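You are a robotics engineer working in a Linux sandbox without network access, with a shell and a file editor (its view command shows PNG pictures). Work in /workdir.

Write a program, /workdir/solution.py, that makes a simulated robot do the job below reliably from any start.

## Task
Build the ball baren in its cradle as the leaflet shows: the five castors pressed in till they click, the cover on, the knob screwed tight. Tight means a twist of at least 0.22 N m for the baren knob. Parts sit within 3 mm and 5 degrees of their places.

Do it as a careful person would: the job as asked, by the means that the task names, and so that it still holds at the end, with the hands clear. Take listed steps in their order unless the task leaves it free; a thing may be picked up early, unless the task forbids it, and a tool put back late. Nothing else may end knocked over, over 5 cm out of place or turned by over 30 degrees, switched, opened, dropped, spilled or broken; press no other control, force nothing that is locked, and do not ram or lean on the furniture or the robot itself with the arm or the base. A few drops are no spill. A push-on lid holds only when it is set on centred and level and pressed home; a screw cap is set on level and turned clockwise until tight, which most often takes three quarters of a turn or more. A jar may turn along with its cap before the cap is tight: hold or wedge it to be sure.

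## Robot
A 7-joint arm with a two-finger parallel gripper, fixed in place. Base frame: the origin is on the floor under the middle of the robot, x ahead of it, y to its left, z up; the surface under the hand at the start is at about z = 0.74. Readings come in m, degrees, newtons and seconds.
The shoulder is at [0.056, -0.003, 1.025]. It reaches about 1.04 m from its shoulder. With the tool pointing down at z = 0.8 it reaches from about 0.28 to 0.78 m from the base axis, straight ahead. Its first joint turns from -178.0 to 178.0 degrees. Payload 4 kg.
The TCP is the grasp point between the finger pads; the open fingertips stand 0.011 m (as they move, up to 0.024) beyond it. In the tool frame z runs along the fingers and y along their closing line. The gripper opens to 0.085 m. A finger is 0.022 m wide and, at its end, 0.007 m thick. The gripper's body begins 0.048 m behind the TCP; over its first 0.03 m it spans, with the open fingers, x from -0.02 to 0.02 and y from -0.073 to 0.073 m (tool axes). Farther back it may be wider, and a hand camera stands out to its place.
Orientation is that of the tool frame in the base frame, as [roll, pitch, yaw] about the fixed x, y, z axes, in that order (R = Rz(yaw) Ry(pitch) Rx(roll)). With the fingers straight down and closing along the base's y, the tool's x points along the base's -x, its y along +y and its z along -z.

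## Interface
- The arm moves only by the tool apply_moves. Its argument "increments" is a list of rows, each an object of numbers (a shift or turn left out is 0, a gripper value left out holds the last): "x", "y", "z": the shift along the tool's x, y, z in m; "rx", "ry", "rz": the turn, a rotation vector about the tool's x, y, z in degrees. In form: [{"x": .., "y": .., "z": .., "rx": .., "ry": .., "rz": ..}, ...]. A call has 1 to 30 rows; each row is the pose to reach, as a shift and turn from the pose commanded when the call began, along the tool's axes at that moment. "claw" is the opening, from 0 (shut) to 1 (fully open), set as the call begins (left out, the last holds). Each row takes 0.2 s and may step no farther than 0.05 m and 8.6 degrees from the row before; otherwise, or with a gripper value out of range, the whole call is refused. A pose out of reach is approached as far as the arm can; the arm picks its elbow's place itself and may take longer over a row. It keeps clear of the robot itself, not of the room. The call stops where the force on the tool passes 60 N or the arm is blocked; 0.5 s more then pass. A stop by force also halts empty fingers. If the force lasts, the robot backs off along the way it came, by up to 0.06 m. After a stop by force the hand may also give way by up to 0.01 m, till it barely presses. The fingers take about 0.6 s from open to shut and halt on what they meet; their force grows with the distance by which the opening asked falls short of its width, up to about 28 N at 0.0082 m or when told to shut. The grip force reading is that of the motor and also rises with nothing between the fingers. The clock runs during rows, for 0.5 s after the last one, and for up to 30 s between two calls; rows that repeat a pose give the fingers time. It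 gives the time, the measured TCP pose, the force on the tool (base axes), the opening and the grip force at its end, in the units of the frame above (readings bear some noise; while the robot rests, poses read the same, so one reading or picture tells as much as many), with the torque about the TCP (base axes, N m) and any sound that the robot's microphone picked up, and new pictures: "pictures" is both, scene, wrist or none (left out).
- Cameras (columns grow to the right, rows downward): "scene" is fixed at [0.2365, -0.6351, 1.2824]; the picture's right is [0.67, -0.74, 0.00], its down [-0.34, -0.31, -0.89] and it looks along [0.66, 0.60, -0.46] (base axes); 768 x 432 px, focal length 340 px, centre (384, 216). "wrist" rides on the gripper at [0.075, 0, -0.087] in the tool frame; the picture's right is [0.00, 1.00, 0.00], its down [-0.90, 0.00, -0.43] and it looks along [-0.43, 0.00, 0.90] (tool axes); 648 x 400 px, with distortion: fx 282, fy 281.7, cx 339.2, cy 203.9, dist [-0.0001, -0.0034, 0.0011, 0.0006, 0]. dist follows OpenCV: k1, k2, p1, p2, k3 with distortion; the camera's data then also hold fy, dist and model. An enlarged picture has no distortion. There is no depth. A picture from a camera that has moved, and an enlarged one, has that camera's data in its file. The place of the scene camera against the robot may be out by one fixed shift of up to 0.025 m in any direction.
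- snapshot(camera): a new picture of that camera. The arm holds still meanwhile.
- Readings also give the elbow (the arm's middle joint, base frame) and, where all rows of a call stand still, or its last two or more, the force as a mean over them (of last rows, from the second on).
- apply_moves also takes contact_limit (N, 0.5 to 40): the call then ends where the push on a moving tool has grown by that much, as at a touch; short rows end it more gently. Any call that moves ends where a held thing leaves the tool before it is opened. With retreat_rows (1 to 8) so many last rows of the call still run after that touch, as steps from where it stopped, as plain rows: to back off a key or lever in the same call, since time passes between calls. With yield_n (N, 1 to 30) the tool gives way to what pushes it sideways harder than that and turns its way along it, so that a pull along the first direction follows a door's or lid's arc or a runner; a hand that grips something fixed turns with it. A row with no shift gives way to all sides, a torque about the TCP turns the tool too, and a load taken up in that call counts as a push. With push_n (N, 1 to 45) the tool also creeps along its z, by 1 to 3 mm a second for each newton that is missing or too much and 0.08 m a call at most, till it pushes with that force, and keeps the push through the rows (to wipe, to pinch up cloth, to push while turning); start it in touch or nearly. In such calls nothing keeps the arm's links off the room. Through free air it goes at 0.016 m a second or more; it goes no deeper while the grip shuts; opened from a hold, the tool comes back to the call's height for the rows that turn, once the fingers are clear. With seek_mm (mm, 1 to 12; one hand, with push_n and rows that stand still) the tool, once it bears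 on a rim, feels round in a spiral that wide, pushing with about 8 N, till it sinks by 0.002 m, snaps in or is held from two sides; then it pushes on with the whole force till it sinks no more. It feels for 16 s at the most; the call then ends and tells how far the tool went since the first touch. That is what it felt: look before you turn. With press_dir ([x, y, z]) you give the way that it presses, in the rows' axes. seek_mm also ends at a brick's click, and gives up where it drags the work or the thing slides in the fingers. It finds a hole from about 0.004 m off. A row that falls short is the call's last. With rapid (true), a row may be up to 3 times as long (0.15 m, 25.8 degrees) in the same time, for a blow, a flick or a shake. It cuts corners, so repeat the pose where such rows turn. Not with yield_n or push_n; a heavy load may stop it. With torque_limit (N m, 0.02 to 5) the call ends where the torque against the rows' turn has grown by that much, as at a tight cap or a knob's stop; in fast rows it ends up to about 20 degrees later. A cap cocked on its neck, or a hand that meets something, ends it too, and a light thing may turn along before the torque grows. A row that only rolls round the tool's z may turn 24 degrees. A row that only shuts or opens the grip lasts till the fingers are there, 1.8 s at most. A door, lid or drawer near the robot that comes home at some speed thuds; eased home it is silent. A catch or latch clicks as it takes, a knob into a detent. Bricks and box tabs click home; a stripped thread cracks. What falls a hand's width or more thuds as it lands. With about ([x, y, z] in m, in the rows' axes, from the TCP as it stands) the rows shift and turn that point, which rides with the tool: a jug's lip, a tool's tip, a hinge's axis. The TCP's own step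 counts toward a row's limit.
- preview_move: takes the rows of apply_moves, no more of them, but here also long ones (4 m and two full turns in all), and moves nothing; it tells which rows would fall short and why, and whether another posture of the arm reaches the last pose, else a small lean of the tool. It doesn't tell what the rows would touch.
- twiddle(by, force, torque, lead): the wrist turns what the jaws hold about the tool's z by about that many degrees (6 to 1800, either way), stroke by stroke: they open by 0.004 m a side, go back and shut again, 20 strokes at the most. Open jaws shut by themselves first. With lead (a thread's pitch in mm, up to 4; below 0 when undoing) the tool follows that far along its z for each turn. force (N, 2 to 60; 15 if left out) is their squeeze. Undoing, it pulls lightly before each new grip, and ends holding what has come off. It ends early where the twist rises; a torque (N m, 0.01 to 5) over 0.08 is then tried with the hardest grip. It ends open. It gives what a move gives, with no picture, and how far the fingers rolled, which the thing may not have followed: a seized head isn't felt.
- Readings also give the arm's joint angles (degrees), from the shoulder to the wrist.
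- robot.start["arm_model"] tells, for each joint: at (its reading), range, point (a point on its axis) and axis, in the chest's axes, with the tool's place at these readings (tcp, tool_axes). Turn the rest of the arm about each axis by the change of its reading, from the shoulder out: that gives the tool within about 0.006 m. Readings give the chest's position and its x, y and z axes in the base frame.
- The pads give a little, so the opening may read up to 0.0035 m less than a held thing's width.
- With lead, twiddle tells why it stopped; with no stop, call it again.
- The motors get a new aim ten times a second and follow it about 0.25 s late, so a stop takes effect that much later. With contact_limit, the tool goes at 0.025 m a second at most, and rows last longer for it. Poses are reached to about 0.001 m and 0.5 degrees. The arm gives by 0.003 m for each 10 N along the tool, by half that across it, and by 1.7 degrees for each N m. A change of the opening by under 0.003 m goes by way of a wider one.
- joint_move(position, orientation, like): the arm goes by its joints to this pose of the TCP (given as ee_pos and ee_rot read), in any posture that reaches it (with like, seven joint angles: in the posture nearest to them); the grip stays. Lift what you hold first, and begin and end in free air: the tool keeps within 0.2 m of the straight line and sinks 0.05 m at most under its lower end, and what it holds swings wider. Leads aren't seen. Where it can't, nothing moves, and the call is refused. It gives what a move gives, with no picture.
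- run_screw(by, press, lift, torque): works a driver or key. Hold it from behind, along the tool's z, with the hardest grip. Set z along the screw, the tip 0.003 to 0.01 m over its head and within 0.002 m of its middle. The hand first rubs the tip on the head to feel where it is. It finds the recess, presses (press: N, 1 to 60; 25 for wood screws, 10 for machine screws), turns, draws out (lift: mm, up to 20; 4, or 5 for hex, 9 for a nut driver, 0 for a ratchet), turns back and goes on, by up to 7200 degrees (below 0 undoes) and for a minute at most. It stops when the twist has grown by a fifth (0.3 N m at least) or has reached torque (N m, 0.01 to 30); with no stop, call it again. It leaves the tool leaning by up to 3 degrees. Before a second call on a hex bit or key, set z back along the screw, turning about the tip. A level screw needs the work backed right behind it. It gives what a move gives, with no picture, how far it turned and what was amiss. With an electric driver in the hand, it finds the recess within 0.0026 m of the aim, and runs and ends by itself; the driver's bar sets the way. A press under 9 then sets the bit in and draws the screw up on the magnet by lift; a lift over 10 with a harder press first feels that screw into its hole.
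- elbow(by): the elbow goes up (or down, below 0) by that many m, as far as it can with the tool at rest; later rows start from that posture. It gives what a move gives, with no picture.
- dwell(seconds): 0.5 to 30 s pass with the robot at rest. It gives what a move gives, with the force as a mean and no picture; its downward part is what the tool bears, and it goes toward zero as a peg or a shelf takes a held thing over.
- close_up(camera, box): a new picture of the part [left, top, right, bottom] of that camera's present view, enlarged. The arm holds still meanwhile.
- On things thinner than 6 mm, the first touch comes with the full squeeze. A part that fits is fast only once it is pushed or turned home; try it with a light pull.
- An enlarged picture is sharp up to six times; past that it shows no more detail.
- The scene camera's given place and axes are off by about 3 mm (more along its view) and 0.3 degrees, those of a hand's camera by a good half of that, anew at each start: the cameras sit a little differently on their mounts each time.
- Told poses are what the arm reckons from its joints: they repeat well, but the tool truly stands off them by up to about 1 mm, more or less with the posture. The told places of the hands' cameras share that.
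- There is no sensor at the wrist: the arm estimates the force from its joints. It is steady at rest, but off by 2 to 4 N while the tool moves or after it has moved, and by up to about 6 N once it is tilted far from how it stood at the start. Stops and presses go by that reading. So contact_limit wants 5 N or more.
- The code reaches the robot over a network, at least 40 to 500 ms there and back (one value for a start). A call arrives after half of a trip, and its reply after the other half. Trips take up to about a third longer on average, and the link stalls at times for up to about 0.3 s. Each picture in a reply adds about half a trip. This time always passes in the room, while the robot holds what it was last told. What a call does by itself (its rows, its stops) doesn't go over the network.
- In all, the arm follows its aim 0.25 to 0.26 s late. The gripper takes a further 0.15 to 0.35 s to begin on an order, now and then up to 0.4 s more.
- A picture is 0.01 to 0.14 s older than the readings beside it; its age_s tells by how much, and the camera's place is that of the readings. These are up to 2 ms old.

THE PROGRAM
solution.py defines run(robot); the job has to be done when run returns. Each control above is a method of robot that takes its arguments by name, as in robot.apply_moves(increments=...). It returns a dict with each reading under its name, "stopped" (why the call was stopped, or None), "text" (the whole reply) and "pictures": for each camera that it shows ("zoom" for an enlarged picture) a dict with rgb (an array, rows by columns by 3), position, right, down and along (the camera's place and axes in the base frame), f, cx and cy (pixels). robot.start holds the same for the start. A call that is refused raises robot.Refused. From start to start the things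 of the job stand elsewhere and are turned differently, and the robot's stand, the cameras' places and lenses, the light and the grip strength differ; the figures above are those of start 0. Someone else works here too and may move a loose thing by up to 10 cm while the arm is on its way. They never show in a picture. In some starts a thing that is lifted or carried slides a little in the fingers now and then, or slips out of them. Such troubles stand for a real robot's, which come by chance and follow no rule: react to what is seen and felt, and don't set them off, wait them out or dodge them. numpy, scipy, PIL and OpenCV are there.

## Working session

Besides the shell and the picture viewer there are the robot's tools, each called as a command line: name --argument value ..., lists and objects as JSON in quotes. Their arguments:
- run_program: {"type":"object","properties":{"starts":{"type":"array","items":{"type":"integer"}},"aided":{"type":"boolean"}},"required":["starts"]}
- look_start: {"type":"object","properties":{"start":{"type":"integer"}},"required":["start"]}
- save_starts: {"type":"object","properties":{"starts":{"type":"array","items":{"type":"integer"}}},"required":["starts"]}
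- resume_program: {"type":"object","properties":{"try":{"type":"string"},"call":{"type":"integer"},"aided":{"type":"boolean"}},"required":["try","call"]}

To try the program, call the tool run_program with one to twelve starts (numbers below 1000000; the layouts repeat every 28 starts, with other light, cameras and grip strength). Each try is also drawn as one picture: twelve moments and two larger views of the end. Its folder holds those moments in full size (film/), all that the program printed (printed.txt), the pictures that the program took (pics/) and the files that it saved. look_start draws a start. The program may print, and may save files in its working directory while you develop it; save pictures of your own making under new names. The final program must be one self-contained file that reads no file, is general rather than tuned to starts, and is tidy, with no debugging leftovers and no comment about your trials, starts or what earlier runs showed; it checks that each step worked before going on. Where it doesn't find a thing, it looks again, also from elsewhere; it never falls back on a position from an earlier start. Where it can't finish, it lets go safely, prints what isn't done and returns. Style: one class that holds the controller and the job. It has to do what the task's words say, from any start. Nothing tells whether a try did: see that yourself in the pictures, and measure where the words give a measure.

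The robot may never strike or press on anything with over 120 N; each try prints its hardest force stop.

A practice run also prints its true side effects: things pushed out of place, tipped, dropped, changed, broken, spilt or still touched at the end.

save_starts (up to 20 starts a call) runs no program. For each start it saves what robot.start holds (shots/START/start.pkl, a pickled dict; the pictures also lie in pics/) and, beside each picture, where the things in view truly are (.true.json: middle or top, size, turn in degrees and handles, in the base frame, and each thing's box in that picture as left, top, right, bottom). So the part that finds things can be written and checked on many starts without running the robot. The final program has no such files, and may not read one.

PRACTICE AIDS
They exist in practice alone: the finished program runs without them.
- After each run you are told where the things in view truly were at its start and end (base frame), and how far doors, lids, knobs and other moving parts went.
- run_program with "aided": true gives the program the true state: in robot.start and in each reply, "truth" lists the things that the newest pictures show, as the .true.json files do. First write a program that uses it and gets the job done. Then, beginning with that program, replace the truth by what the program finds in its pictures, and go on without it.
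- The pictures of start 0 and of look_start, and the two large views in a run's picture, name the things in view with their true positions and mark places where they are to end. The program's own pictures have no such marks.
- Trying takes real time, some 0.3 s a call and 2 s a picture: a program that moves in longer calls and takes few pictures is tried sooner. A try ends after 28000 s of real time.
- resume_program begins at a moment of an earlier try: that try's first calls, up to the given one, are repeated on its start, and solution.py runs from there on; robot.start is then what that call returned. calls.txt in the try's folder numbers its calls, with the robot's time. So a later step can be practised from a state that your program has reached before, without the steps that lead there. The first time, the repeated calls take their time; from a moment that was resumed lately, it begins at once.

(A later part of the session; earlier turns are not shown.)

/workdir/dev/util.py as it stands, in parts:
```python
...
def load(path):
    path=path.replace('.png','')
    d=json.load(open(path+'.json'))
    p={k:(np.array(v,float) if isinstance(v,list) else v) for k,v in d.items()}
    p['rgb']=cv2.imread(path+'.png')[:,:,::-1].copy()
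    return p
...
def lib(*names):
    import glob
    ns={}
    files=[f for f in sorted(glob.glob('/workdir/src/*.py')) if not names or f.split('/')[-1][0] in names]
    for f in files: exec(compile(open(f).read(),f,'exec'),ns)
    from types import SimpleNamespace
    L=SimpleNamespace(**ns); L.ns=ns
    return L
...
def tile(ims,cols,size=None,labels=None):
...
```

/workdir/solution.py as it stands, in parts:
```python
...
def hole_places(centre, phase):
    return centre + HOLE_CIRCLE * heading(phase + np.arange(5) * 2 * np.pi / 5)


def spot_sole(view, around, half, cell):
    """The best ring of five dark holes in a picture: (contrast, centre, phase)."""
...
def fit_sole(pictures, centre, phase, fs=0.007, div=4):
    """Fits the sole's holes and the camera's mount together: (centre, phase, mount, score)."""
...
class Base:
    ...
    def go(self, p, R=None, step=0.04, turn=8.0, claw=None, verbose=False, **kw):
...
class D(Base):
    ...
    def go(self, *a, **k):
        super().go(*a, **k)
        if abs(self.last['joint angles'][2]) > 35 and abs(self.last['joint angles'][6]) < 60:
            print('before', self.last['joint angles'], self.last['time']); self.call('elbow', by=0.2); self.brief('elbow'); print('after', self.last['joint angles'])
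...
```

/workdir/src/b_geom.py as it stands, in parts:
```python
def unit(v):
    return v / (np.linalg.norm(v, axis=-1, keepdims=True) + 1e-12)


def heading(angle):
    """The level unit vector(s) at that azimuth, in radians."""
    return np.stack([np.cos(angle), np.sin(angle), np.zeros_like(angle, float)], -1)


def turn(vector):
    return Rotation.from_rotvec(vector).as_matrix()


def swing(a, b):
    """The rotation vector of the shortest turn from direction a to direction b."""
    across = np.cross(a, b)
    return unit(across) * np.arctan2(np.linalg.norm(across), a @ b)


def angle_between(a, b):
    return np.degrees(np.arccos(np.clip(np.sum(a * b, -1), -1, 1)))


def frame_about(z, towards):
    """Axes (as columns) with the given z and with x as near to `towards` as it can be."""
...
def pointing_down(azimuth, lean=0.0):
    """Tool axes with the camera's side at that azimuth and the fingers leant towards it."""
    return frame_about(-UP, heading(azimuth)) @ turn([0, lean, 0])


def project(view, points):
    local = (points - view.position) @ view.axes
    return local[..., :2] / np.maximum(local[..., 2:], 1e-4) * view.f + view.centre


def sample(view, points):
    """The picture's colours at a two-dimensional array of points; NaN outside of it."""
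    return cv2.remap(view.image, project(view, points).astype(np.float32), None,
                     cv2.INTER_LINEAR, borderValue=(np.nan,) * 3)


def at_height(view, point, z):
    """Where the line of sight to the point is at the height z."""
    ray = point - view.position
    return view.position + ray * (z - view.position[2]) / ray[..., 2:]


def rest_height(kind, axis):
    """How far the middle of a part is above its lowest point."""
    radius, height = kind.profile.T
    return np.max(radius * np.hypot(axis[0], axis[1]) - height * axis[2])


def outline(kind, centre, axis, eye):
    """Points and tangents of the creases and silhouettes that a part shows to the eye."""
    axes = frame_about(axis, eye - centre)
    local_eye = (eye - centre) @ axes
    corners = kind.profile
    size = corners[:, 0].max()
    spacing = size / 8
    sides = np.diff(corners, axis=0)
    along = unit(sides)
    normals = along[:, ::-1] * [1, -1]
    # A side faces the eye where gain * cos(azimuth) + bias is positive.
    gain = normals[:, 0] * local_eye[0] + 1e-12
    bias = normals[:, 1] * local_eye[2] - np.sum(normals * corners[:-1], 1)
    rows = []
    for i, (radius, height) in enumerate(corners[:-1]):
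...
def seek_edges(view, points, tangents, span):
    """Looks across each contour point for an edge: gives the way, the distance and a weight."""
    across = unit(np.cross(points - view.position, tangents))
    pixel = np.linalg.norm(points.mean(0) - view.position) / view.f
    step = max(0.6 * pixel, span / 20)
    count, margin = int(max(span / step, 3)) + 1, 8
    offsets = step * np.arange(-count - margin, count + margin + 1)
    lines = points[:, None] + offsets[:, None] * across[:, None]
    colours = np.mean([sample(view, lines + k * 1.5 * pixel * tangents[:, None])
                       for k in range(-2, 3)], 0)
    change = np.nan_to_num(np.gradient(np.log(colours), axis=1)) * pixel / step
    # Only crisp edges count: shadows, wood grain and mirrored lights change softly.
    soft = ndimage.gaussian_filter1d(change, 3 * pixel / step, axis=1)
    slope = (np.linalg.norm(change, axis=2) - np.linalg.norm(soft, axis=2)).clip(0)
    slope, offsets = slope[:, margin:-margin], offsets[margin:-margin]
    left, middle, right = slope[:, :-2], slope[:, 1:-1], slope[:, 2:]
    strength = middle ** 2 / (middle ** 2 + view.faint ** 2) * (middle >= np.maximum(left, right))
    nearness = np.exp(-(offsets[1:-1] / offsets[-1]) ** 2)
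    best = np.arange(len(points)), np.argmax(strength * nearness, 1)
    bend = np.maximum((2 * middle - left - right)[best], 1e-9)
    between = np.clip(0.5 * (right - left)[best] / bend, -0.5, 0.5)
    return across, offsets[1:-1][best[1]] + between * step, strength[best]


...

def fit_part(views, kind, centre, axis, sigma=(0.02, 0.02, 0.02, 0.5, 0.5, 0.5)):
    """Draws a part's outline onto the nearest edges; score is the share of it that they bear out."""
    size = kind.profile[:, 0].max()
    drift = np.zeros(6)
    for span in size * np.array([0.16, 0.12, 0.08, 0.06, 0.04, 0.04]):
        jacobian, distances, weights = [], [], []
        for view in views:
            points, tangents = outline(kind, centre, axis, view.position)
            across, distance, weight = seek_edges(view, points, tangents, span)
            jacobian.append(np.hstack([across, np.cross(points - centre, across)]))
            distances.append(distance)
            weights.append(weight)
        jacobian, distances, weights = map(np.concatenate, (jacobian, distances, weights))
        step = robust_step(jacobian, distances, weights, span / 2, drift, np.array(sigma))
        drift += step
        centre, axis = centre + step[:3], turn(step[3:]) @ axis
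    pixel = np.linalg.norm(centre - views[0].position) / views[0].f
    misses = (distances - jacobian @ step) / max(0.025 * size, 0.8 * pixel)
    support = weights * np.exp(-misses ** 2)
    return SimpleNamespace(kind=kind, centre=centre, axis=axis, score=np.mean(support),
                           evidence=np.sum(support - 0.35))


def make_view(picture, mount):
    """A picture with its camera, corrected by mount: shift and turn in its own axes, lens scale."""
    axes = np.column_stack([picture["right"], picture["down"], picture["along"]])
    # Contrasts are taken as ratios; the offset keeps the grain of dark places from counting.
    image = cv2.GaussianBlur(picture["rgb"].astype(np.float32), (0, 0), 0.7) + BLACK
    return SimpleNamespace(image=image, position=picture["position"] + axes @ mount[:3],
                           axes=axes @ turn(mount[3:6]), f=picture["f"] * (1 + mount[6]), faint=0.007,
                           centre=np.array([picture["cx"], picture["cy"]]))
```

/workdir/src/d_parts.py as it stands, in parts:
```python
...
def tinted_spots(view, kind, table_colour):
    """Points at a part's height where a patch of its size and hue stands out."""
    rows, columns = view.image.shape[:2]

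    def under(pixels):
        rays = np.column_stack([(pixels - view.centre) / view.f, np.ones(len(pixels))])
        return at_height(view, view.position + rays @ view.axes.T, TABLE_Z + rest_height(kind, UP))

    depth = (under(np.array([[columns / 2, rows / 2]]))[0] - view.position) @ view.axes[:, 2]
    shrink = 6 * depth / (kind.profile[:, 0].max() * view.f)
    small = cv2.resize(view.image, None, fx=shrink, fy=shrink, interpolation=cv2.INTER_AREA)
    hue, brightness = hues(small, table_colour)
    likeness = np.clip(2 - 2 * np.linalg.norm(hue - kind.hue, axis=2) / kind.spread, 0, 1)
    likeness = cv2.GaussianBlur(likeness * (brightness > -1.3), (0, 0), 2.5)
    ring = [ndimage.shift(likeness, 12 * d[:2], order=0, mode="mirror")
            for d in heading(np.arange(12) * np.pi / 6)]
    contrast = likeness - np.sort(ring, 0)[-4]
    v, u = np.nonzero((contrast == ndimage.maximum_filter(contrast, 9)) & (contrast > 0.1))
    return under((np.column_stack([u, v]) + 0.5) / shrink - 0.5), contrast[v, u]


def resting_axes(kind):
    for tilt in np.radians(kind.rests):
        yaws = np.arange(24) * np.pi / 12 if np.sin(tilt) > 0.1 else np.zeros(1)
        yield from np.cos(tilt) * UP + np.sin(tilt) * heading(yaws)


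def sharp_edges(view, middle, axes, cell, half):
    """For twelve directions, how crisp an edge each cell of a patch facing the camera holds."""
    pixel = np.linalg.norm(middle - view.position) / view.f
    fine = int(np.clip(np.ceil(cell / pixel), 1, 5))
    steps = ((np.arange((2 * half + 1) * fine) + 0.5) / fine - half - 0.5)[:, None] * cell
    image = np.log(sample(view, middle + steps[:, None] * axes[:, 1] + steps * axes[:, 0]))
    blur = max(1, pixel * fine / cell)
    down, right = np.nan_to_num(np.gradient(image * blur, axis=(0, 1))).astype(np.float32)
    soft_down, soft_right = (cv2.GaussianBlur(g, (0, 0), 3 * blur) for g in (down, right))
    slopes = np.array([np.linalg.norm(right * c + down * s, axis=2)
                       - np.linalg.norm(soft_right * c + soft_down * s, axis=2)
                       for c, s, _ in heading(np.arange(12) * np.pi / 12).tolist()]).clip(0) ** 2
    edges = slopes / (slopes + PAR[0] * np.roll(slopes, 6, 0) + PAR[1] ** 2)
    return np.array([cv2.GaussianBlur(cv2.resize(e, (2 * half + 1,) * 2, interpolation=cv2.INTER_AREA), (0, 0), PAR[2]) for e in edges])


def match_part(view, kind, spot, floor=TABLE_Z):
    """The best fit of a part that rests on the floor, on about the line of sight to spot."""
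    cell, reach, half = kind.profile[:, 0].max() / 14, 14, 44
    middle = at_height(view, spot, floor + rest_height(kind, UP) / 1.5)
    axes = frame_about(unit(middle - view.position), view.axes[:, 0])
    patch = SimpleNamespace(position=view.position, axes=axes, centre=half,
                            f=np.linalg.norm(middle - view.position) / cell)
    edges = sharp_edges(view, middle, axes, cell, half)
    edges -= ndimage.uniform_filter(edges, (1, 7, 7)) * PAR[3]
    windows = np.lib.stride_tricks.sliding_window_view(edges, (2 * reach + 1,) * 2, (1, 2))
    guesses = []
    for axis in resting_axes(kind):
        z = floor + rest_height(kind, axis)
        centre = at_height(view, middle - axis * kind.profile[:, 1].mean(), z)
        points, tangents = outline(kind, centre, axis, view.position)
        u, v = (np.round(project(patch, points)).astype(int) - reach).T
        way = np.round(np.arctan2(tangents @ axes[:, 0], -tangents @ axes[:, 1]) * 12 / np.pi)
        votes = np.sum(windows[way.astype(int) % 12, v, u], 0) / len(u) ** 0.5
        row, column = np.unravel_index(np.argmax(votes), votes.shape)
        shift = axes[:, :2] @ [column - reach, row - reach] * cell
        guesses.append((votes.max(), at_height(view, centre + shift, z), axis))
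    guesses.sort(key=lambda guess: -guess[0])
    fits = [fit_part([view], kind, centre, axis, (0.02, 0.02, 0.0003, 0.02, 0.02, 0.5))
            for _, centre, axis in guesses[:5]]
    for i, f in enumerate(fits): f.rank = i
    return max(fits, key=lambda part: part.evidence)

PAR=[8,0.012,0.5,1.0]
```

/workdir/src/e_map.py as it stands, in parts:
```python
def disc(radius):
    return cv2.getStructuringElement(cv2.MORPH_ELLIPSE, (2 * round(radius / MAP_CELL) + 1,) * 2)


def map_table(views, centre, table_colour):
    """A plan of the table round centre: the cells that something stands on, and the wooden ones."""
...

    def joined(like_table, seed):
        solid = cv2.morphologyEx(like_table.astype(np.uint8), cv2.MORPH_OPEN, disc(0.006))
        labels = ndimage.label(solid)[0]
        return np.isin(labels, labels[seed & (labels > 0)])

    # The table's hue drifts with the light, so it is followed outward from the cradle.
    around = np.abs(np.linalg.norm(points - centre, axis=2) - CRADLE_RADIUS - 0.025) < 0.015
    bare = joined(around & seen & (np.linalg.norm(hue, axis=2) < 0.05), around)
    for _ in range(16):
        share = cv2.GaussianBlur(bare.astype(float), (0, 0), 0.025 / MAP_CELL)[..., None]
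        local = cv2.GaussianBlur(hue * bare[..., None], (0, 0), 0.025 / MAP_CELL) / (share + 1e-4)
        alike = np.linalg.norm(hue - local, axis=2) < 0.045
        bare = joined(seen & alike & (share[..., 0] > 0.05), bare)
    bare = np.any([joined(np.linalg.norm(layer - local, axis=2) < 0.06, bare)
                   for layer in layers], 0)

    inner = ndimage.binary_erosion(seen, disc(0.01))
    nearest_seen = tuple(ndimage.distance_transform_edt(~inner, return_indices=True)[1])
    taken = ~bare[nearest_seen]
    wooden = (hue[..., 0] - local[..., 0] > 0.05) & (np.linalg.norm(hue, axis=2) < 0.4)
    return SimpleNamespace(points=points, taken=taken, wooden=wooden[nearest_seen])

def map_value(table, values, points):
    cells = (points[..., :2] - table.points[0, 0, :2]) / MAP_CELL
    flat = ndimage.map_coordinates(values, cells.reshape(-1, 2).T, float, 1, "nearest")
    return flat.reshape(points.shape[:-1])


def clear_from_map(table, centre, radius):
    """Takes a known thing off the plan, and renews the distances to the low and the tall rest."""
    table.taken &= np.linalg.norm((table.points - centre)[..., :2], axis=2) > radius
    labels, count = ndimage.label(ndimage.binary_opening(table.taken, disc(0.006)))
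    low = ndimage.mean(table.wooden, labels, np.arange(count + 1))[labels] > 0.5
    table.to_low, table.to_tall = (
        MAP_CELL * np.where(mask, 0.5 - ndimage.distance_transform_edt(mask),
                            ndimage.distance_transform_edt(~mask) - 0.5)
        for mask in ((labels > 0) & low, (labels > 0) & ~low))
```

View /workdir/v/a.png

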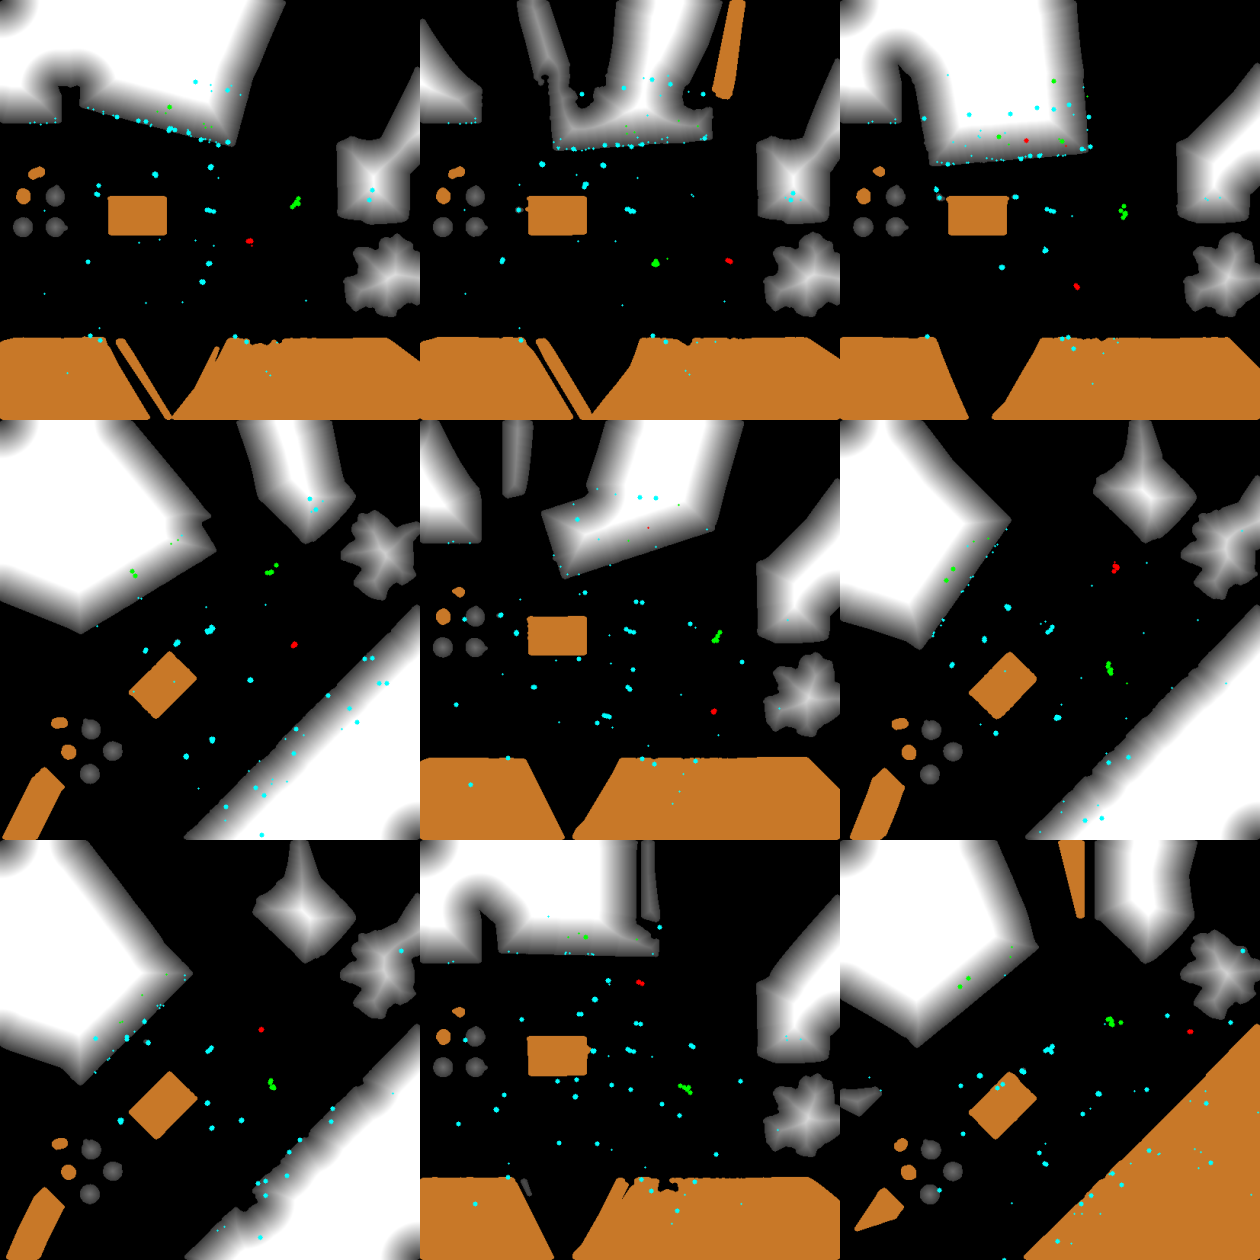

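```bash
cd /workdir && cat > src/a_head.py <<'E'
"""Builds the ball baren: five castors clicked into the sole, the cover on, the knob tight."""
import itertools
from types import SimpleNamespace

import cv2
import numpy as np
from scipy import ndimage
from scipy.spatial.transform import Rotation

UP = np.array([0.0, 0.0, 1.0])
TABLE_Z = 0.74

# The arm, and a line of sight of the hand camera that passes the fingers (tool frame).
UPPER_ARM, FOREARM, HAND = 0.4208, 0.3143, 0.3095
STROKE = 0.085
GAZE = np.array([-0.14, 0.0, 0.99])

# The sole in its cradle; heights of what stands on it count from its top face.
SOLE_HEIGHT = 0.026
CRADLE_RADIUS = 0.075
HOLE_CIRCLE, HOLE_RADIUS = 0.038, 0.0093
STUD_RADIUS, STUD_HEIGHT = 0.005, 0.047
THREAD_PITCH_MM = 1.25
TIGHT = 0.38  # N m; leaves room for the error of the reading over the 0.22 that are asked

# The loose parts are turned bodies.
#   profile  (radius, height) from foot to top; height 0 is the middle of the gripped band
#   rests    the angles of the axis from the vertical at which one lies on a flat surface
#   hue      its colour against the table's (see hues), good to within spread
#   seat     the height of its middle when it is home
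#   entry    how far over its seat it comes free; caught: how far over it, it is guided
#   slant    how far the fingers may stand off its axis while it is fitted, in degrees
CASTOR = SimpleNamespace(
    name="castor", count=5, width=0.024, size=0.012, rests=(0, 74, 90, 180),
    hue=(-0.12, 0.21), spread=0.2, seat=0.0055, entry=0.016, caught=0.0085, slant=50,
    profile=0.001 * np.array([(0, -21.5), (1.85, -21.2), (3.5, -20.4), (4.8, -19.1),
                              (5.65, -17.5), (7.5, -17.5), (9, -16), (9, -5.5), (12, -5.5),
                              (12, 4.5), (11, 5.5), (0, 5.5)]))
COVER = SimpleNamespace(
    name="cover", count=1, width=0.034, size=0.054, rests=(0,),
    hue=(-0.68, -0.12), spread=0.4, seat=0.025, entry=0.036, caught=0.02, slant=20,
    profile=0.001 * np.array([(4.5, -14), (54, -14), (54, -8), (17, -8), (17, 8), (4.5, 8),
                              (4.5, -14)]))
KNOB = SimpleNamespace(
    name="knob", count=1, width=0.046, size=0.023, rests=(0, 90, 180),
    hue=(0.77, 0.17), spread=0.4, seat=0.05, entry=0.014, caught=0.0105, slant=7,
    profile=0.001 * np.array([(4, -17), (16, -17), (16, -10), (20, -10), (23, -7), (23, 8),
                              (22.6, 9), (21.6, 9.9), (12.5, 15.6), (0, 16)]))
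KINDS = (CASTOR, COVER, KNOB)

BLACK = 20  # added to pictures, so that the grain of dark places makes no contrast
MAP_HALF, MAP_CELL = 0.55, 0.002
OVERVIEW_Z = TABLE_Z + 0.31  # the hand is over everything on the table
HOVER = 0.07  # from so far over its grip the hand looks at a part
BITE = 0.004  # how far the fingertips reach past the middle of a part
HOPELESS = 10  # the effort from which on a pose isn't used
E
python3 - <<'E'
s=open('src/d_parts.py').read()
s=s.replace("(kind.profile[:, 0].max() * view.f)","(kind.size * view.f)").replace("kind.profile[:, 0].max() / 14","kind.size / 14")
s=s.replace("(contrast > 0.1))","(contrast > 0.4))").replace(" / shrink - 0.5), contrast[v, u]"," / shrink - 0.5)")
a=s.index("def resting_axes"); b=s.index("def sharp_edges")
s=s[:a]+'''def tilted_axes(tilts, count):
    """Directions at those angles from the vertical, each towards `count` sides."""
    for tilt in np.radians(tilts):
        yaws = np.arange(count if np.sin(tilt) > 0.1 else 1) * 2 * np.pi / count
        yield from np.cos(tilt) * UP + np.sin(tilt) * heading(yaws)


'''+s[b:]
a=s.index("    edges = slopes / (slopes + PAR")
s=s[:a]+'''    edges = slopes / (slopes + 8 * np.roll(slopes, 6, 0) + 0.012 ** 2)
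    edges = edges.reshape(12, -1, fine, 2 * half + 1, fine).mean((2, 4))
    return ndimage.gaussian_filter(edges, (0, 0.5, 0.5)) - ndimage.uniform_filter(edges, (1, 7, 7))


def match_part(view, kind, spot, floor, tilts, sigma):
    """The best fit of a part that rests at about that floor height, on the sight line to spot."""
    cell, reach, half = kind.size / 14, 14, 44
    middle = at_height(view, spot, floor + rest_height(kind, UP) / 1.5)
    axes = frame_about(unit(middle - view.position), view.axes[:, 0])
    patch = SimpleNamespace(position=view.position, axes=axes, centre=half,
                            f=np.linalg.norm(middle - view.position) / cell)
    windows = np.lib.stride_tricks.sliding_window_view(
        sharp_edges(view, middle, axes, cell, half), (2 * reach + 1,) * 2, (1, 2))
    guesses = []
    for axis in tilted_axes(tilts, 24):
        z = floor + rest_height(kind, axis)
        centre = at_height(view, middle - axis * waist(kind), z)
        points, tangents = outline(kind, centre, axis, view.position)
        u, v = np.clip(np.round(project(patch, points)).astype(int) - reach, 0, 2 * (half - reach)).T
        way = np.round(np.arctan2(tangents @ axes[:, 0], -tangents @ axes[:, 1]) * 12 / np.pi)
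        votes = np.sum(windows[way.astype(int) % 12, v, u], 0) / np.sqrt(len(points))
        row, column = np.unravel_index(np.argmax(votes), votes.shape)
        shift = axes[:, :2] @ [column - reach, row - reach] * cell
        guesses.append((votes.max(), at_height(view, centre + shift, z), axis))
    guesses.sort(key=lambda guess: -guess[0])
    return best_fit(fit_part([view], kind, centre, axis, sigma) for _, centre, axis in guesses[:4])
'''
open('src/d_parts.py','w').write(s)
s=open('src/b_geom.py').read()
s=s.replace("    size = corners[:, 0].max()\n    spacing = size / 8","    size = kind.size\n    spacing = size / 8").replace("    size = kind.profile[:, 0].max()\n","    size = kind.size\n")
s=s.replace("support - 0.35","support - 0.45").replace("sigma=(0.02, 0.02, 0.02, 0.5, 0.5, 0.5))","sigma)")
s=s.replace("def outline(",'''def waist(kind):
    """The profile height halfway up a part."""
    return (kind.profile[:, 1].min() + kind.profile[:, 1].max()) / 2


def bulk(part):
    return part.centre + waist(part.kind) * part.axis


def outline(''').replace("def make_view(",'''def best_fit(parts):
    return max(parts, key=lambda part: part.evidence)


def make_view(''').replace(", faint=0.007,",",").replace("view.faint ** 2","0.007 ** 2")
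open('src/b_geom.py','w').write(s)
s=open('src/e_map.py').read()
s=s.replace('''    def joined(like_table, seed):
        solid = cv2.morphologyEx(like_table.astype(np.uint8), cv2.MORPH_OPEN, disc(0.006))
        labels = ndimage.label(solid)[0]
        return np.isin(labels, labels[seed & (labels > 0)])
''','''    def joined(like_table, seed, share=0.0):
        solid = cv2.morphologyEx(like_table.astype(np.uint8), cv2.MORPH_OPEN, disc(0.006))
        labels = ndimage.label(solid)[0]
        shares = np.bincount(labels.ravel(), seed.ravel()) / np.bincount(labels.ravel())
        return (labels > 0) & (shares[labels] > share)
''').replace("< 0.06, bare)","< 0.06, bare, 0.4)")
s=s.replace('''    labels, count = ndimage.label(ndimage.binary_opening(table.taken, disc(0.006)))
    low = ndimage.mean(table.wooden, labels, np.arange(count + 1))[labels] > 0.5
''','''    labels = ndimage.label(ndimage.binary_opening(table.taken, disc(0.008)))[0]
    cells, wooden = (np.bincount(labels.ravel(), w) for w in (None, table.wooden.ravel()))
    low = ((wooden > cells / 2) & (cells * MAP_CELL ** 2 > 0.005))[labels]
''')
open('src/e_map.py','w').write(s)
E
cat > src/f_hand.py <<'E'


def fingertip(opening):
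    """How far the fingertips stand beyond the TCP."""
    link = 0.0572
    return 0.0245 - link + np.sqrt(link ** 2 - (opening / 2 - 0.005) ** 2)


def hand_points(opening):
    """Points that fill the fingers, the gripper, its camera and the wrist (tool frame)."""
    tip, pad = fingertip(opening), opening / 2
    half_boxes = [((-0.011, 0.011), (pad, pad + 0.007), (tip, tip), 0.008),
                  ((-0.011, 0.011), (pad, pad + 0.013), (tip - 0.035, tip - 0.005), 0.011),
                  ((-0.019, 0.019), (pad, pad + 0.031), (tip - 0.055, tip - 0.042), 0.016),
                  ((-0.02, 0.02), (0.01, 0.073), (-0.1, -0.048), 0.03),
                  ((-0.052, 0.038), (0.012, 0.036), (-0.118, -0.08), 0.05),
                  ((0.063, 0.098), (0.007, 0.021), (-0.113, -0.08), 0.02),
                  ((-0.047, 0.075), (0.015, 0.045), (-0.19, -0.14), 0.065),
                  ((-0.045, 0.045), (0.045, 0.045), (-0.35, -0.24), 0.06)]
    half = np.array([point for *spans, step in half_boxes for point in itertools.product(
        *(np.linspace(a, b, 1 + int(np.ceil((b - a) / step - 1e-6))) for a, b in spans))])
    return np.vstack([half, half * [1, -1, 1]])


def part_points(part):
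    radius, height = part.kind.profile.T[..., None, None]
    local = radius * heading(np.arange(16) * np.pi / 8) + height * UP
    return part.centre + local.reshape(-1, 3) @ frame_about(part.axis, UP).T


def part_gaps(part, points):
    """About how far points are from a part."""
    offsets = points - part.centre
    gaps = np.linalg.norm(offsets, axis=-1) - np.linalg.norm(part.kind.profile, axis=1).max()
    near = gaps < 0.03
    along = offsets[near] @ part.axis
    across = np.linalg.norm(offsets[near] - along[:, None] * part.axis, axis=1)
    gaps[near] = np.min([np.max([across - max(r0, r1), h0 - along, along - h1], 0)
                         for (r0, h0), (r1, h1) in zip(part.kind.profile, part.kind.profile[1:])
                         if h1 > h0], 0)
    return gaps


def slanted_grip(kind, slant):
    """A part as it lies between the pads (tool frame), its axis that many degrees off theirs."""
    return SimpleNamespace(kind=kind, centre=(fingertip(kind.width) - BITE) * UP,
                           axis=turn([0, np.radians(slant), 0]) @ -UP)


def poses_round(grip, centre, axis, floor):
    """Tool poses all round a part that is held like this and lies there.

    They are raised as far as the fingertips need to stay over the floor; by how much comes last.
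    """
    spins = turn(np.radians(np.arange(0, 360, 10))[:, None] * UP)
    axes = frame_about(axis, np.cross(UP, axis)) @ spins @ frame_about(grip.axis, [0, 1, 0]).T
    positions = centre - axes @ grip.centre
    width = grip.kind.width
    lowest = (positions[:, 2] + axes[:, 2, 2] * fingertip(width)
              - np.abs(axes[:, 2, :2]) @ [0.011, width / 2 + 0.012])
    raised = np.maximum(floor + 0.0012 - lowest, 0)
    return positions + raised[:, None] * UP, axes, raised


def arm_posture(positions, axes):
    """Joint angles with the elbow up, and the wrist's distance, for poses seen from the shoulder."""
    wrist = positions - HAND * axes[:, :, 2]
    span = np.linalg.norm(wrist, axis=1)
    yaw = np.arctan2(wrist[:, 1], wrist[:, 0])
    elbow = np.arccos(np.clip((span ** 2 - UPPER_ARM ** 2 - FOREARM ** 2)
                              / (2 * UPPER_ARM * FOREARM), -1, 1))
    pitch = np.arccos(wrist[:, 2] / span) - np.arctan2(FOREARM * np.sin(elbow),
                                                       UPPER_ARM + FOREARM * np.cos(elbow))
    forearm = Rotation.from_euler("ZY", np.column_stack([yaw, pitch + elbow]))
    m = forearm.inv().as_matrix() @ axes * [-1, -1, 1]
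    roll = np.arctan(-m[:, 1, 2] / (m[:, 0, 2] + 1e-9))
    bend = np.arctan2(m[:, 0, 2] * np.cos(roll) - m[:, 1, 2] * np.sin(roll), m[:, 2, 2])
    twist = np.arctan2(m[:, 0, 1] - m[:, 1, 0], m[:, 0, 0] + m[:, 1, 1]) - roll
    return np.degrees([yaw, pitch, 0 * yaw, elbow, roll, bend, twist]).T, span


def arm_strain(positions, axes):
    """Grows towards HOPELESS as poses (seen from the shoulder) near the arm's limits."""
    def nearing(values, easy, limit):
        return HOPELESS * np.maximum((values - easy) / (limit - easy), 0) ** 3

    joints, span = arm_posture(positions, axes)
    roll, bend, twist = joints[:, 4:].T
    return (nearing(span, 0.68, 0.73) + nearing(span, 0.33, 0.26) + nearing(np.abs(bend), 95, 115)
            + nearing(np.maximum(np.abs(twist), np.abs(twist + roll)), 120, 170)
            + 0.2 * ((twist + roll) / 100) ** 2 + 0.7 * np.clip((25 - bend) / 20, 0, 1))


def straight(start, end, step):
    """Poses from after start up to end, near enough to each other to be rows."""
    shift = end[0] - start[0]
    rotation = Rotation.from_matrix(end[1] @ start[1].T).as_rotvec()
    count = int(max(np.linalg.norm(shift) / step, np.degrees(np.linalg.norm(rotation)) / 7.5)) + 1
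    return [(start[0] + shift * k / count, turn(rotation * k / count) @ start[1])
            for k in range(1, count + 1)]


def arc(shoulder, start, end):
    """Poses from start to end round the shoulder; the camera never passes the robot's side."""
    def polar(position, axes):
        x, y, z = position - shoulder
        local = turn(-np.arctan2(y, x) * UP) @ axes
        lean = swing(-UP, local[:, 2])
        side = turn(-lean) @ local[:, 0]
        return np.array([np.hypot(x, y), z, np.arctan2(y, x), np.arctan2(side[1], side[0]), *lean])

    first, last = polar(*start), polar(*end)
    count = max(np.linalg.norm(end[0] - start[0]) / 0.03, np.linalg.norm(last - first) / 0.12)
    return [(shoulder + radius * heading(azimuth) + z * UP,
             turn(azimuth * UP) @ turn(lean) @ pointing_down(twist))
            for radius, z, azimuth, twist, *lean in np.linspace(first, last, int(count) + 2)]
E
cat > src/g_job.py <<'E'


class BarenBuilder:
    """The controller and the job. A step that didn't work raises RuntimeError and is redone."""

    def __init__(self, robot):
        self.robot = robot
        self.held = None  # the part between the fingers, in the tool frame
        self.loose, self.fitted = [], []
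        self.letdowns = []  # places where a part was expected but not seen from near by
        self.last_seen = {}
        self.sole = self.holes = self.table = self.table_colour = None
        self.mount = np.zeros(7)
        self.setbacks = 0
        self.random = np.random.default_rng(0)
        self.read(robot.start)
        joints = robot.start["arm_model"]["point"]
        self.shoulder = np.add(robot.start["chest position"], [*joints[0][:2], joints[1][2]])
        self.camera = self.in_tool_frame(make_view(robot.start["pictures"]["wrist"], self.mount))

    # ---- Moving ----

    def read(self, reply):
        self.reply = reply
        self.position = np.array(reply["ee_pos"], float)
        self.axes = Rotation.from_euler("xyz", reply["ee_rot"], degrees=True).as_matrix()
        self.pose = self.position, self.axes

    def command(self, control, **arguments):
        """Runs a control, and notices if what the hand held is gone."""
        self.read(getattr(self.robot, control)(**arguments))
        if self.held and self.reply["opening"] < self.held.kind.width - 0.008:
            name, self.held = self.held.kind.name, None
            self.last_seen[name] = self.position
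            raise RuntimeError(f"the {name} slipped out of the fingers")

    def rows(self, poses):
        steps = [[*(position - self.position) @ self.axes,
                  *Rotation.from_matrix(self.axes.T @ axes).as_rotvec(degrees=True)]
                 for position, axes in poses]
        return [dict(zip(("x", "y", "z", "rx", "ry", "rz"), map(float, step))) for step in steps]

    def follow(self, poses, **options):
        """Goes through the poses; False if something stopped the hand on the way."""
        while poses:
            leg = straight(self.pose, poses[0], 0.048) + poses[1:22]
            self.command("apply_moves", increments=self.rows(leg), **options)
            if self.reply["stopped"]:
                return False
            if np.linalg.norm(self.position - leg[-1][0]) > 0.012:
                raise RuntimeError("the arm fell short of its aim")
            poses = poses[22:]
        return True

    def settle(self, position, axes):
        """A short, straight and exact move through free air."""
        for _ in range(4):
            if np.abs(self.position - position).max() < 3e-4 and np.abs(self.axes - axes).max() < 0.007:
                return
            if not self.follow(straight(self.pose, (position, axes), 0.02)):
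                raise RuntimeError("the hand was stopped")

    def lower(self, depth, force, step=0.0015):
        """Goes down until the hand meets that force; True if it went all the way."""
        goal = self.position - depth * UP, self.axes
        return self.follow(straight(self.pose, goal, step), contact_limit=force)

    def lift(self, height):
        self.follow(straight(self.pose, (self.position + height * UP, self.axes), 0.02))

    def set_fingers(self, opening):
        self.command("apply_moves", increments=[{"z": 0.0}], claw=float(opening / STROKE))

    def unwind(self):
        """Rises over everything and brings the arm into an easy posture."""
        self.lift(max(OVERVIEW_Z + 0.04 - self.position[2], 0))
        azimuth = self.azimuth(self.position)
        position = np.append((self.shoulder + 0.48 * heading(azimuth))[:2], OVERVIEW_Z + 0.05)
        axes = pointing_down(azimuth, 0.2)
        self.command("joint_move", position=position.tolist(),
                     orientation=Rotation.from_matrix(axes).as_euler("xyz", degrees=True).tolist(),
                     like=arm_posture((position - self.shoulder)[None], axes[None])[0][0].tolist())

    def route(self, goal):
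        """Poses up from here, over what stands in the way, and down to the goal."""
        positions, axes = map(np.array, zip(*arc(self.shoulder, self.pose, goal)))
        body = hand_points(self.reply["opening"])
        if self.held:
            body = np.vstack([body, part_points(self.held)])
        blocked = np.full(len(positions), self.table is not None)
        while blocked.any():
            points = positions[blocked, None] + body @ axes[blocked].transpose(0, 2, 1)
            gaps = np.min([points[..., 2] - TABLE_Z - 0.025, *self.gaps(points)], (0, 2))
            blocked[blocked] = (gaps < 0.014) & (positions[blocked, 2] < OVERVIEW_Z)
            positions[blocked, 2] += 0.006
        z = ndimage.maximum_filter1d(positions[:, 2], 3)
        positions[:, 2] = np.minimum(np.maximum.accumulate(z), np.maximum.accumulate(z[::-1])[::-1])
        corners = [self.pose, *zip(positions, axes), goal]
        return [pose for a, b in zip(corners, corners[1:]) for pose in straight(a, b, 0.04)]

    def reaches(self, poses):
        picked = np.unique(np.linspace(0, len(poses) - 2, 29).round().astype(int))
        rows = self.rows([poses[i] for i in picked] + poses[-1:])
        return "short" not in self.robot.preview_move(increments=rows)["text"]

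    def approach(self, choices, hover=0.0):
        """Goes over the easiest of the (effort, position, axes) that the arm reaches; gives it."""
        # After a setback, chance has a say, so that the same thing isn't tried over and over.
        chance = 0.3 * min(self.setbacks, 5)
        choices = sorted((choice for choice in choices if choice[0] < HOPELESS),
                         key=lambda choice: choice[0] + chance * self.random.random())
        if not choices:
            raise RuntimeError("there is no room for the hand")
        if abs(self.reply["joint angles"][2]) > 35:
            self.command("elbow", by=0.2)
        for unwound in (False, True):
            if unwound:
                self.unwind()
            for _, position, axes in choices[:4] + choices[4:44:4]:
                poses = self.route((position + hover * UP, axes))
                if self.reaches(poses + [(position, axes)]):
                    if not self.follow(poses):
                        raise RuntimeError("the hand was stopped on its way")
                    return position, axes
        raise RuntimeError("the arm doesn't reach there")

    # ---- Room for the hand ----

    def azimuth(self, point):
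        return np.arctan2(point[1] - self.shoulder[1], point[0] - self.shoulder[0])

    def gaps(self, points, ignore=None):
        """For each thing on the table, about how far the points are from it."""
        height = points[..., 2] - TABLE_Z
        yield np.maximum(map_value(self.table, self.table.to_low, points), height - 0.021)
        # What isn't known is taken to rise steeply from its edge, like a leaflet that stands.
        to_tall = map_value(self.table, self.table.to_tall, points)
        yield np.maximum(np.maximum(to_tall, height - 0.27), (height - 0.03 + 2.8 * to_tall) / 3)
        x, y, z = np.moveaxis(points - self.sole, -1, 0)
        yield np.maximum(np.hypot(x, y) - CRADLE_RADIUS, z)
        yield np.maximum(np.hypot(x, y) - STUD_RADIUS, z - STUD_HEIGHT)
        yield from (part_gaps(part, points) for part in self.loose + self.fitted
                    if part is not ignore)

    def rate(self, positions, axes, opening, extra=0.0, ignore=None, hover=HOVER):
        """The poses as (effort, position, axes); effort counts the arm's limits and tight spots."""
        efforts = extra + (angle_between(axes[:, :, 2], -UP) / 50) ** 2 + np.max(
            [arm_strain(positions + z * UP - self.shoulder, axes) for z in (0, hover)], 0)
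        usable = (efforts < HOPELESS) & (axes[:, 2, 2] < -0.45)
        efforts, positions, axes = efforts[usable], positions[usable], axes[usable]
        if self.table and usable.any():
            body = hand_points(opening)
            margins = 0.05 * np.linalg.norm(body[:, ::2] - [0, fingertip(opening)], axis=1) - 0.0006
            points = positions[:, None] + body @ axes.transpose(0, 2, 1)
            for gaps in (points[..., 2] - TABLE_Z, *self.gaps(points, ignore)):
                slack = np.min(gaps - margins, 1)
                efforts += 0.8 * np.maximum(1 - slack / 0.01, 0) ** 2 + 4000 * np.maximum(-slack, 0)
            overhang = -map_value(self.table, self.table.to_tall, points).min(1)
            efforts += np.clip(overhang / 0.05, 0, 1)
        return list(zip(efforts, positions, axes))

    # ---- Looking ----

    def in_tool_frame(self, view):
        return SimpleNamespace(image=view.image, f=view.f, centre=view.centre,
                               position=(view.position - self.position) @ self.axes,
                               axes=self.axes.T @ view.axes)

    def picture(self, point, half):
        """An enlarged picture from the hand that shows at least `half` to all sides of a point."""
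        local = (point - self.position) @ self.axes
        whole = np.array(self.camera.image.shape[1::-1])
        depth = (local - self.camera.position) @ self.camera.axes[:, 2]
        size = whole * np.clip(2 * half * self.camera.f / depth / whole[1], 1 / 6, 1)
        corner = np.clip(project(self.camera, local) - size / 2, 0, whole - size)
        box = [round(float(value)) for value in (*corner, *corner + size)]
        return self.robot.close_up(camera="wrist", box=box)["pictures"]["zoom"]

    def view(self, point, half):
        return make_view(self.picture(point, half), self.mount)

    def look_at(self, point, z=OVERVIEW_Z, twist=0, lean=10):
        """Brings the open hand to the height z, with its camera looking at the point."""
        if self.reply["opening"] < STROKE - 0.005:
            self.set_fingers(STROKE)
        leans = np.arange(0, 50, 5)
        side = self.azimuth(point) + np.radians(twist)
        axes = np.array([pointing_down(side, angle) for angle in np.radians(leans)])
        positions, gazes = point - axes @ self.camera.position, axes @ GAZE
        positions += gazes * (z - positions[:, 2:]) / gazes[:, 2:]
        # With the upper arm near upright the elbow wanders off.
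        upright = np.maximum(15 - arm_posture(positions - self.shoulder, axes)[0][:, 1], 0) / 10
        self.approach(self.rate(positions, axes, STROKE, ((leans - lean) / 20) ** 2 + upright, hover=0))

    def find_sole(self):
        """Looks round for the five holes; gives their rough phase and a nearer picture."""
        start = self.azimuth(self.position)
        azimuths = sorted(np.radians(np.arange(-120, 121, 30)), key=lambda a: abs(a - start / 4))
        for radius, azimuth in itertools.product((0.57, 0.45, 0.7), azimuths):
            point = np.append((self.shoulder + radius * heading(azimuth))[:2], TABLE_Z + SOLE_HEIGHT)
            self.look_at(point, OVERVIEW_Z + 0.05)
            contrast, centre, _ = spot_sole(self.view(point, 0.33), point, 0.45, 0.002)
            if contrast > 0.1:
                self.look_at(centre)
                picture = self.picture(centre, 0.07)
                contrast, self.sole, phase = spot_sole(make_view(picture, self.mount), centre, 0.09, 0.001)
                if contrast > 0.25:
                    return phase, picture
        raise RuntimeError("the sole is nowhere to be seen")

    def places_to_search(self, again=False):
        """Points on the table whose overviews cover what the arm reaches round the cradle."""
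        rings = [(0.58, (0, 18, 36)), (0.76, (28, 14, 0, -14, -28)), (0.58, (-18, -36)),
                 (0.4, (-42, -14, 14, 42))]
        if again:
            rings = [(0.33, (-50, -17, 17, 50)), (0.49, range(55, -56, -22)),
                     (0.67, range(-45, 46, 18)), (0.85, range(35, -36, -14))]
        foot = np.append(self.shoulder[:2], TABLE_Z)
        return [foot + radius * heading(self.azimuth(self.sole) + np.radians(angle))
                for radius, angles in rings for angle in angles]

    def survey(self):
        """Finds the sole, checks the camera against it, maps the table and finds the parts."""
        phase, first = self.find_sole()
        overviews = []
        for point in self.places_to_search():
            self.look_at(point)
            overviews.append(self.picture(point, 0.15))
        self.chart(overviews)
        pictures = [first]
        for twist, lean in ((85, 0), (0, 35), (-85, 0)):
            self.look_at(self.sole, self.sole[2] + 0.11, twist, lean)
            pictures.append(self.picture(self.sole, 0.062))
        sole, phase, mount, score = fit_sole(pictures, self.sole, phase)
        if score < 0.5:
            raise RuntimeError("the pictures of the sole don't agree")
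        self.sole, self.mount = sole, mount
        for view, kind in itertools.product(self.chart(overviews), KINDS):
            self.note_parts(view, kind)
        self.holes = hole_places(sole, phase)

    def chart(self, overviews):
        views = [make_view(picture, self.mount) for picture in overviews]
        ring = self.sole - SOLE_HEIGHT * UP + (CRADLE_RADIUS + 0.03) * heading(np.arange(0, 6.28, 0.02))
        self.table_colour = np.nanmedian([sample(view, ring[None]) for view in views], (0, 1, 2))
        self.table = map_table(views, self.sole, self.table_colour)
        clear_from_map(self.table, self.sole, CRADLE_RADIUS + 0.002)
        return views

    def floors(self, view, spot):
        """The heights on which a part on the sight line to spot might rest."""
        yield TABLE_Z
        if map_value(self.table, self.table.to_low, at_height(view, spot, TABLE_Z + 0.035)) < 0.003:
            yield TABLE_Z + 0.02
        for z in self.sole[2] + np.array([-0.008, 0.015]):
            if np.linalg.norm((at_height(view, spot, z + 0.015) - self.sole)[:2]) < CRADLE_RADIUS + 0.003:
                yield z

    def note_parts(self, view, kind):
        """Adds the loose parts of that kind which an overview shows."""
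        def in_line(a, b):
            return np.linalg.norm(at_height(view, a, b[2]) - b) < 1.2 * kind.size

        built = [part.centre for part in self.fitted if part.kind is kind]
        if kind is CASTOR:
            built += [self.sole + z * UP for z in np.linspace(0.005, STUD_HEIGHT, 4)]
        for spot in tinted_spots(view, kind, self.table_colour):
            ring = at_height(view, spot, TABLE_Z) + (kind.size + 0.015) * heading(np.arange(12) * np.pi / 6)
            printed = np.mean(map_value(self.table, self.table.to_tall, ring) < 0) > 0.4
            if printed or any(in_line(spot, point) for point in built):
                continue
            part = best_fit(match_part(view, kind, spot, floor, kind.rests, RESTING)
                            for floor in self.floors(view, spot))
            twins = [other for other in self.loose_ones(kind) if in_line(bulk(part), bulk(other))]
            if (part.score > max([0.38] + [twin.score for twin in twins])
                    and sum(in_line(bulk(part), place) for place in self.letdowns) < 3):
                self.forget(*twins)
                self.remember(part)

    def loose_ones(self, kind):
        return [part for part in self.loose if part.kind is kind]

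    def lacking(self, kind):
        return kind.count - sum(part.kind is kind for part in self.fitted)

    def remember(self, part):
        self.loose.append(part)
        clear_from_map(self.table, bulk(part), part.kind.size + 0.001)

    def forget(self, *parts):
        for part in parts:
            self.loose = [other for other in self.loose if other is not part]
            self.last_seen[part.kind.name] = part.centre

    def search(self, kind):
        """Looks for missing parts: where one was last seen, then all over, then from elsewhere."""
        near = np.append(self.last_seen.get(kind.name, self.sole)[:2], TABLE_Z)
        places = sorted(self.places_to_search(), key=lambda point: np.linalg.norm(point - near))
        for point in [near, *places, *self.places_to_search(again=True)]:
            if len(self.loose_ones(kind)) >= self.lacking(kind):
                return
            self.look_at(point)
            self.note_parts(self.view(point, 0.15), kind)
        if not self.loose_ones(kind):
            self.setbacks += PATIENCE // 3
            self.letdowns.clear()
            raise RuntimeError(f"no {kind.name} is to be seen")

    def examine(self, part):
        """Measures a part anew from over it."""
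        kind, spot = part.kind, bulk(part)
        self.forget(part)
        view = self.view(spot, 0.02 + 1.4 * kind.size)
        for tilts in (kind.rests, range(15, max(kind.rests[-1], 46), 15)):
            seen = best_fit(match_part(view, kind, spot, floor, tilts, FREE)
                            for floor in self.floors(view, spot))
            part = seen if tilts is kind.rests else best_fit([part, seen])
            if part.score > 0.65:
                break
        if part.score < 0.5:
            self.letdowns.append(spot)
            raise RuntimeError(f"the {kind.name} isn't where it was")
        tilt = angle_between(part.axis, UP)
        rest = min(kind.rests, key=lambda angle: abs(angle - tilt))
        axis = turn(unit(swing(UP, part.axis)) * np.radians(rest)) @ UP
        z = TABLE_Z + rest_height(kind, axis)
        resting = fit_part([view], kind, at_height(view, part.centre, z), axis, RESTING)
        if abs(part.centre[2] - z) < 0.005 and resting.score > part.score - 0.15:
            part = resting
        else:
            # It lies on something else, so its height takes a second picture.
            self.look_at(part.centre, self.position[2] + 0.02, lean=40)
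            part = fit_part([view, self.view(spot, 0.02 + 1.4 * kind.size)], kind,
                            part.centre, part.axis, FREE)
        self.remember(part)
        return part

    def examine_held(self):
        """Measures how the part now lies between the fingers."""
        held = self.held
        view = self.in_tool_frame(self.view(self.position + self.axes @ bulk(held),
                                            0.014 + 1.2 * held.kind.size))
        part = fit_part([view], held.kind, held.centre, held.axis, GRIPPED)
        slid = best_fit(fit_part([view], held.kind, held.centre - slide * self.axes[2],
                                 turn([0, swivel, 0]) @ held.axis, SLID)
                        for slide in np.arange(-0.002, 0.011, 0.002)
                        for swivel in np.radians([-24, -12, 0, 12, 24]))
        if slid.score > part.score + 0.1:
            part = slid
        if part.score > 0.35:
            held.centre, held.axis = part.centre * [1, 0, 1], unit(part.axis * [1, 0, 1])

    # ---- Choosing grips ----

    def seats(self, kind):
        """Where the middle of the next part of that kind may go."""
        places = (self.holes if kind is CASTOR else self.sole[None]) + kind.seat * UP
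        return [place for place in places if not any(
            np.allclose(place, part.centre) for part in self.fitted)]

    def seat_under(self, kind, centre):
        return min(self.seats(kind), key=lambda seat: np.linalg.norm(seat - centre))

    def ways_to_fit(self, grip):
        kind, ways = grip.kind, []
        for seat in self.seats(kind) if angle_between(grip.axis, -UP) <= kind.slant else []:
            positions, axes, _ = poses_round(grip, seat, UP, self.sole[2])
            # The near holes suit any grip, so they are kept for last.
            nearness = 0.5 - (seat - self.sole) @ heading(self.azimuth(self.sole)) / (2 * HOLE_CIRCLE)
            ways += self.rate(positions, axes, kind.width + 0.006, 0.5 * nearness)
        return ways

    def fitting_efforts(self, kind):
        """For each slant of the grip, the effort to fit the part; a detour by the table caps it."""
        slants = np.arange(-180, 180, 7.5)
        return {slant: min(least(self.ways_to_fit(slanted_grip(kind, slant))), DETOUR)
                for slant in slants if kind is not COVER or abs(slant) <= kind.slant}

    def ways_to_pick(self, part, afterwards):
        ways = []
        for slant, effort in afterwards.items():
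            grip = slanted_grip(part.kind, slant)
            positions, axes, raised = poses_round(grip, part.centre, part.axis, TABLE_Z)
            ways += [(way[0] / 2 + effort / 2, *way[1:]) for way in self.rate(
                positions, axes, part.kind.width + 0.008, (raised / 0.0015) ** 2, part)
                if way[0] < HOPELESS]
        return ways

    # ---- Handling ----

    def pick(self, kind):
        """Grips the loose part that is easiest to fit."""
        afterwards = self.fitting_efforts(kind)
        likeliest = sorted(self.loose_ones(kind), key=lambda part: -part.score)[:self.lacking(kind)]
        ways, part = min(((self.ways_to_pick(part, afterwards), part) for part in likeliest),
                         key=lambda plan: least(plan[0]))
        if not ways:
            self.look_at(part.centre, TABLE_Z + 0.2)
            part = self.examine(part)
            ways = self.ways_to_pick(part, afterwards)
        self.set_fingers(STROKE)
        position, axes = self.approach(ways, HOVER)
        seen = self.examine(part)
        if np.linalg.norm(seen.centre - part.centre) > 0.004 or angle_between(seen.axis, part.axis) > 8:
            raise RuntimeError(f"the {kind.name} lies otherwise than was thought")
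        correction = turn(swing(part.axis, seen.axis))
        position, axes = seen.centre + correction @ (position - part.centre), correction @ axes
        self.set_fingers(kind.width + 0.008)
        self.settle(position + 0.04 * UP, axes)
        if not self.lower(self.position[2] - position[2], 8, 0.003) and self.position[2] > position[2] + 0.002:
            raise RuntimeError(f"the fingers met something on their way to the {kind.name}")
        centre, axis = (seen.centre - self.position) @ self.axes, seen.axis @ self.axes
        self.set_fingers(0)
        self.forget(seen)
        if not -0.004 < self.reply["opening"] - kind.width < 0.002:
            self.set_fingers(kind.width + 0.008)
            raise RuntimeError(f"the fingers didn't get the {kind.name} squarely")
        self.held = SimpleNamespace(kind=kind, centre=centre * [1, 0, 1], axis=unit(axis * [1, 0, 1]))
        self.lift(0.04)

    def held_place(self):
        return self.position + self.axes @ self.held.centre

    def let_go(self):
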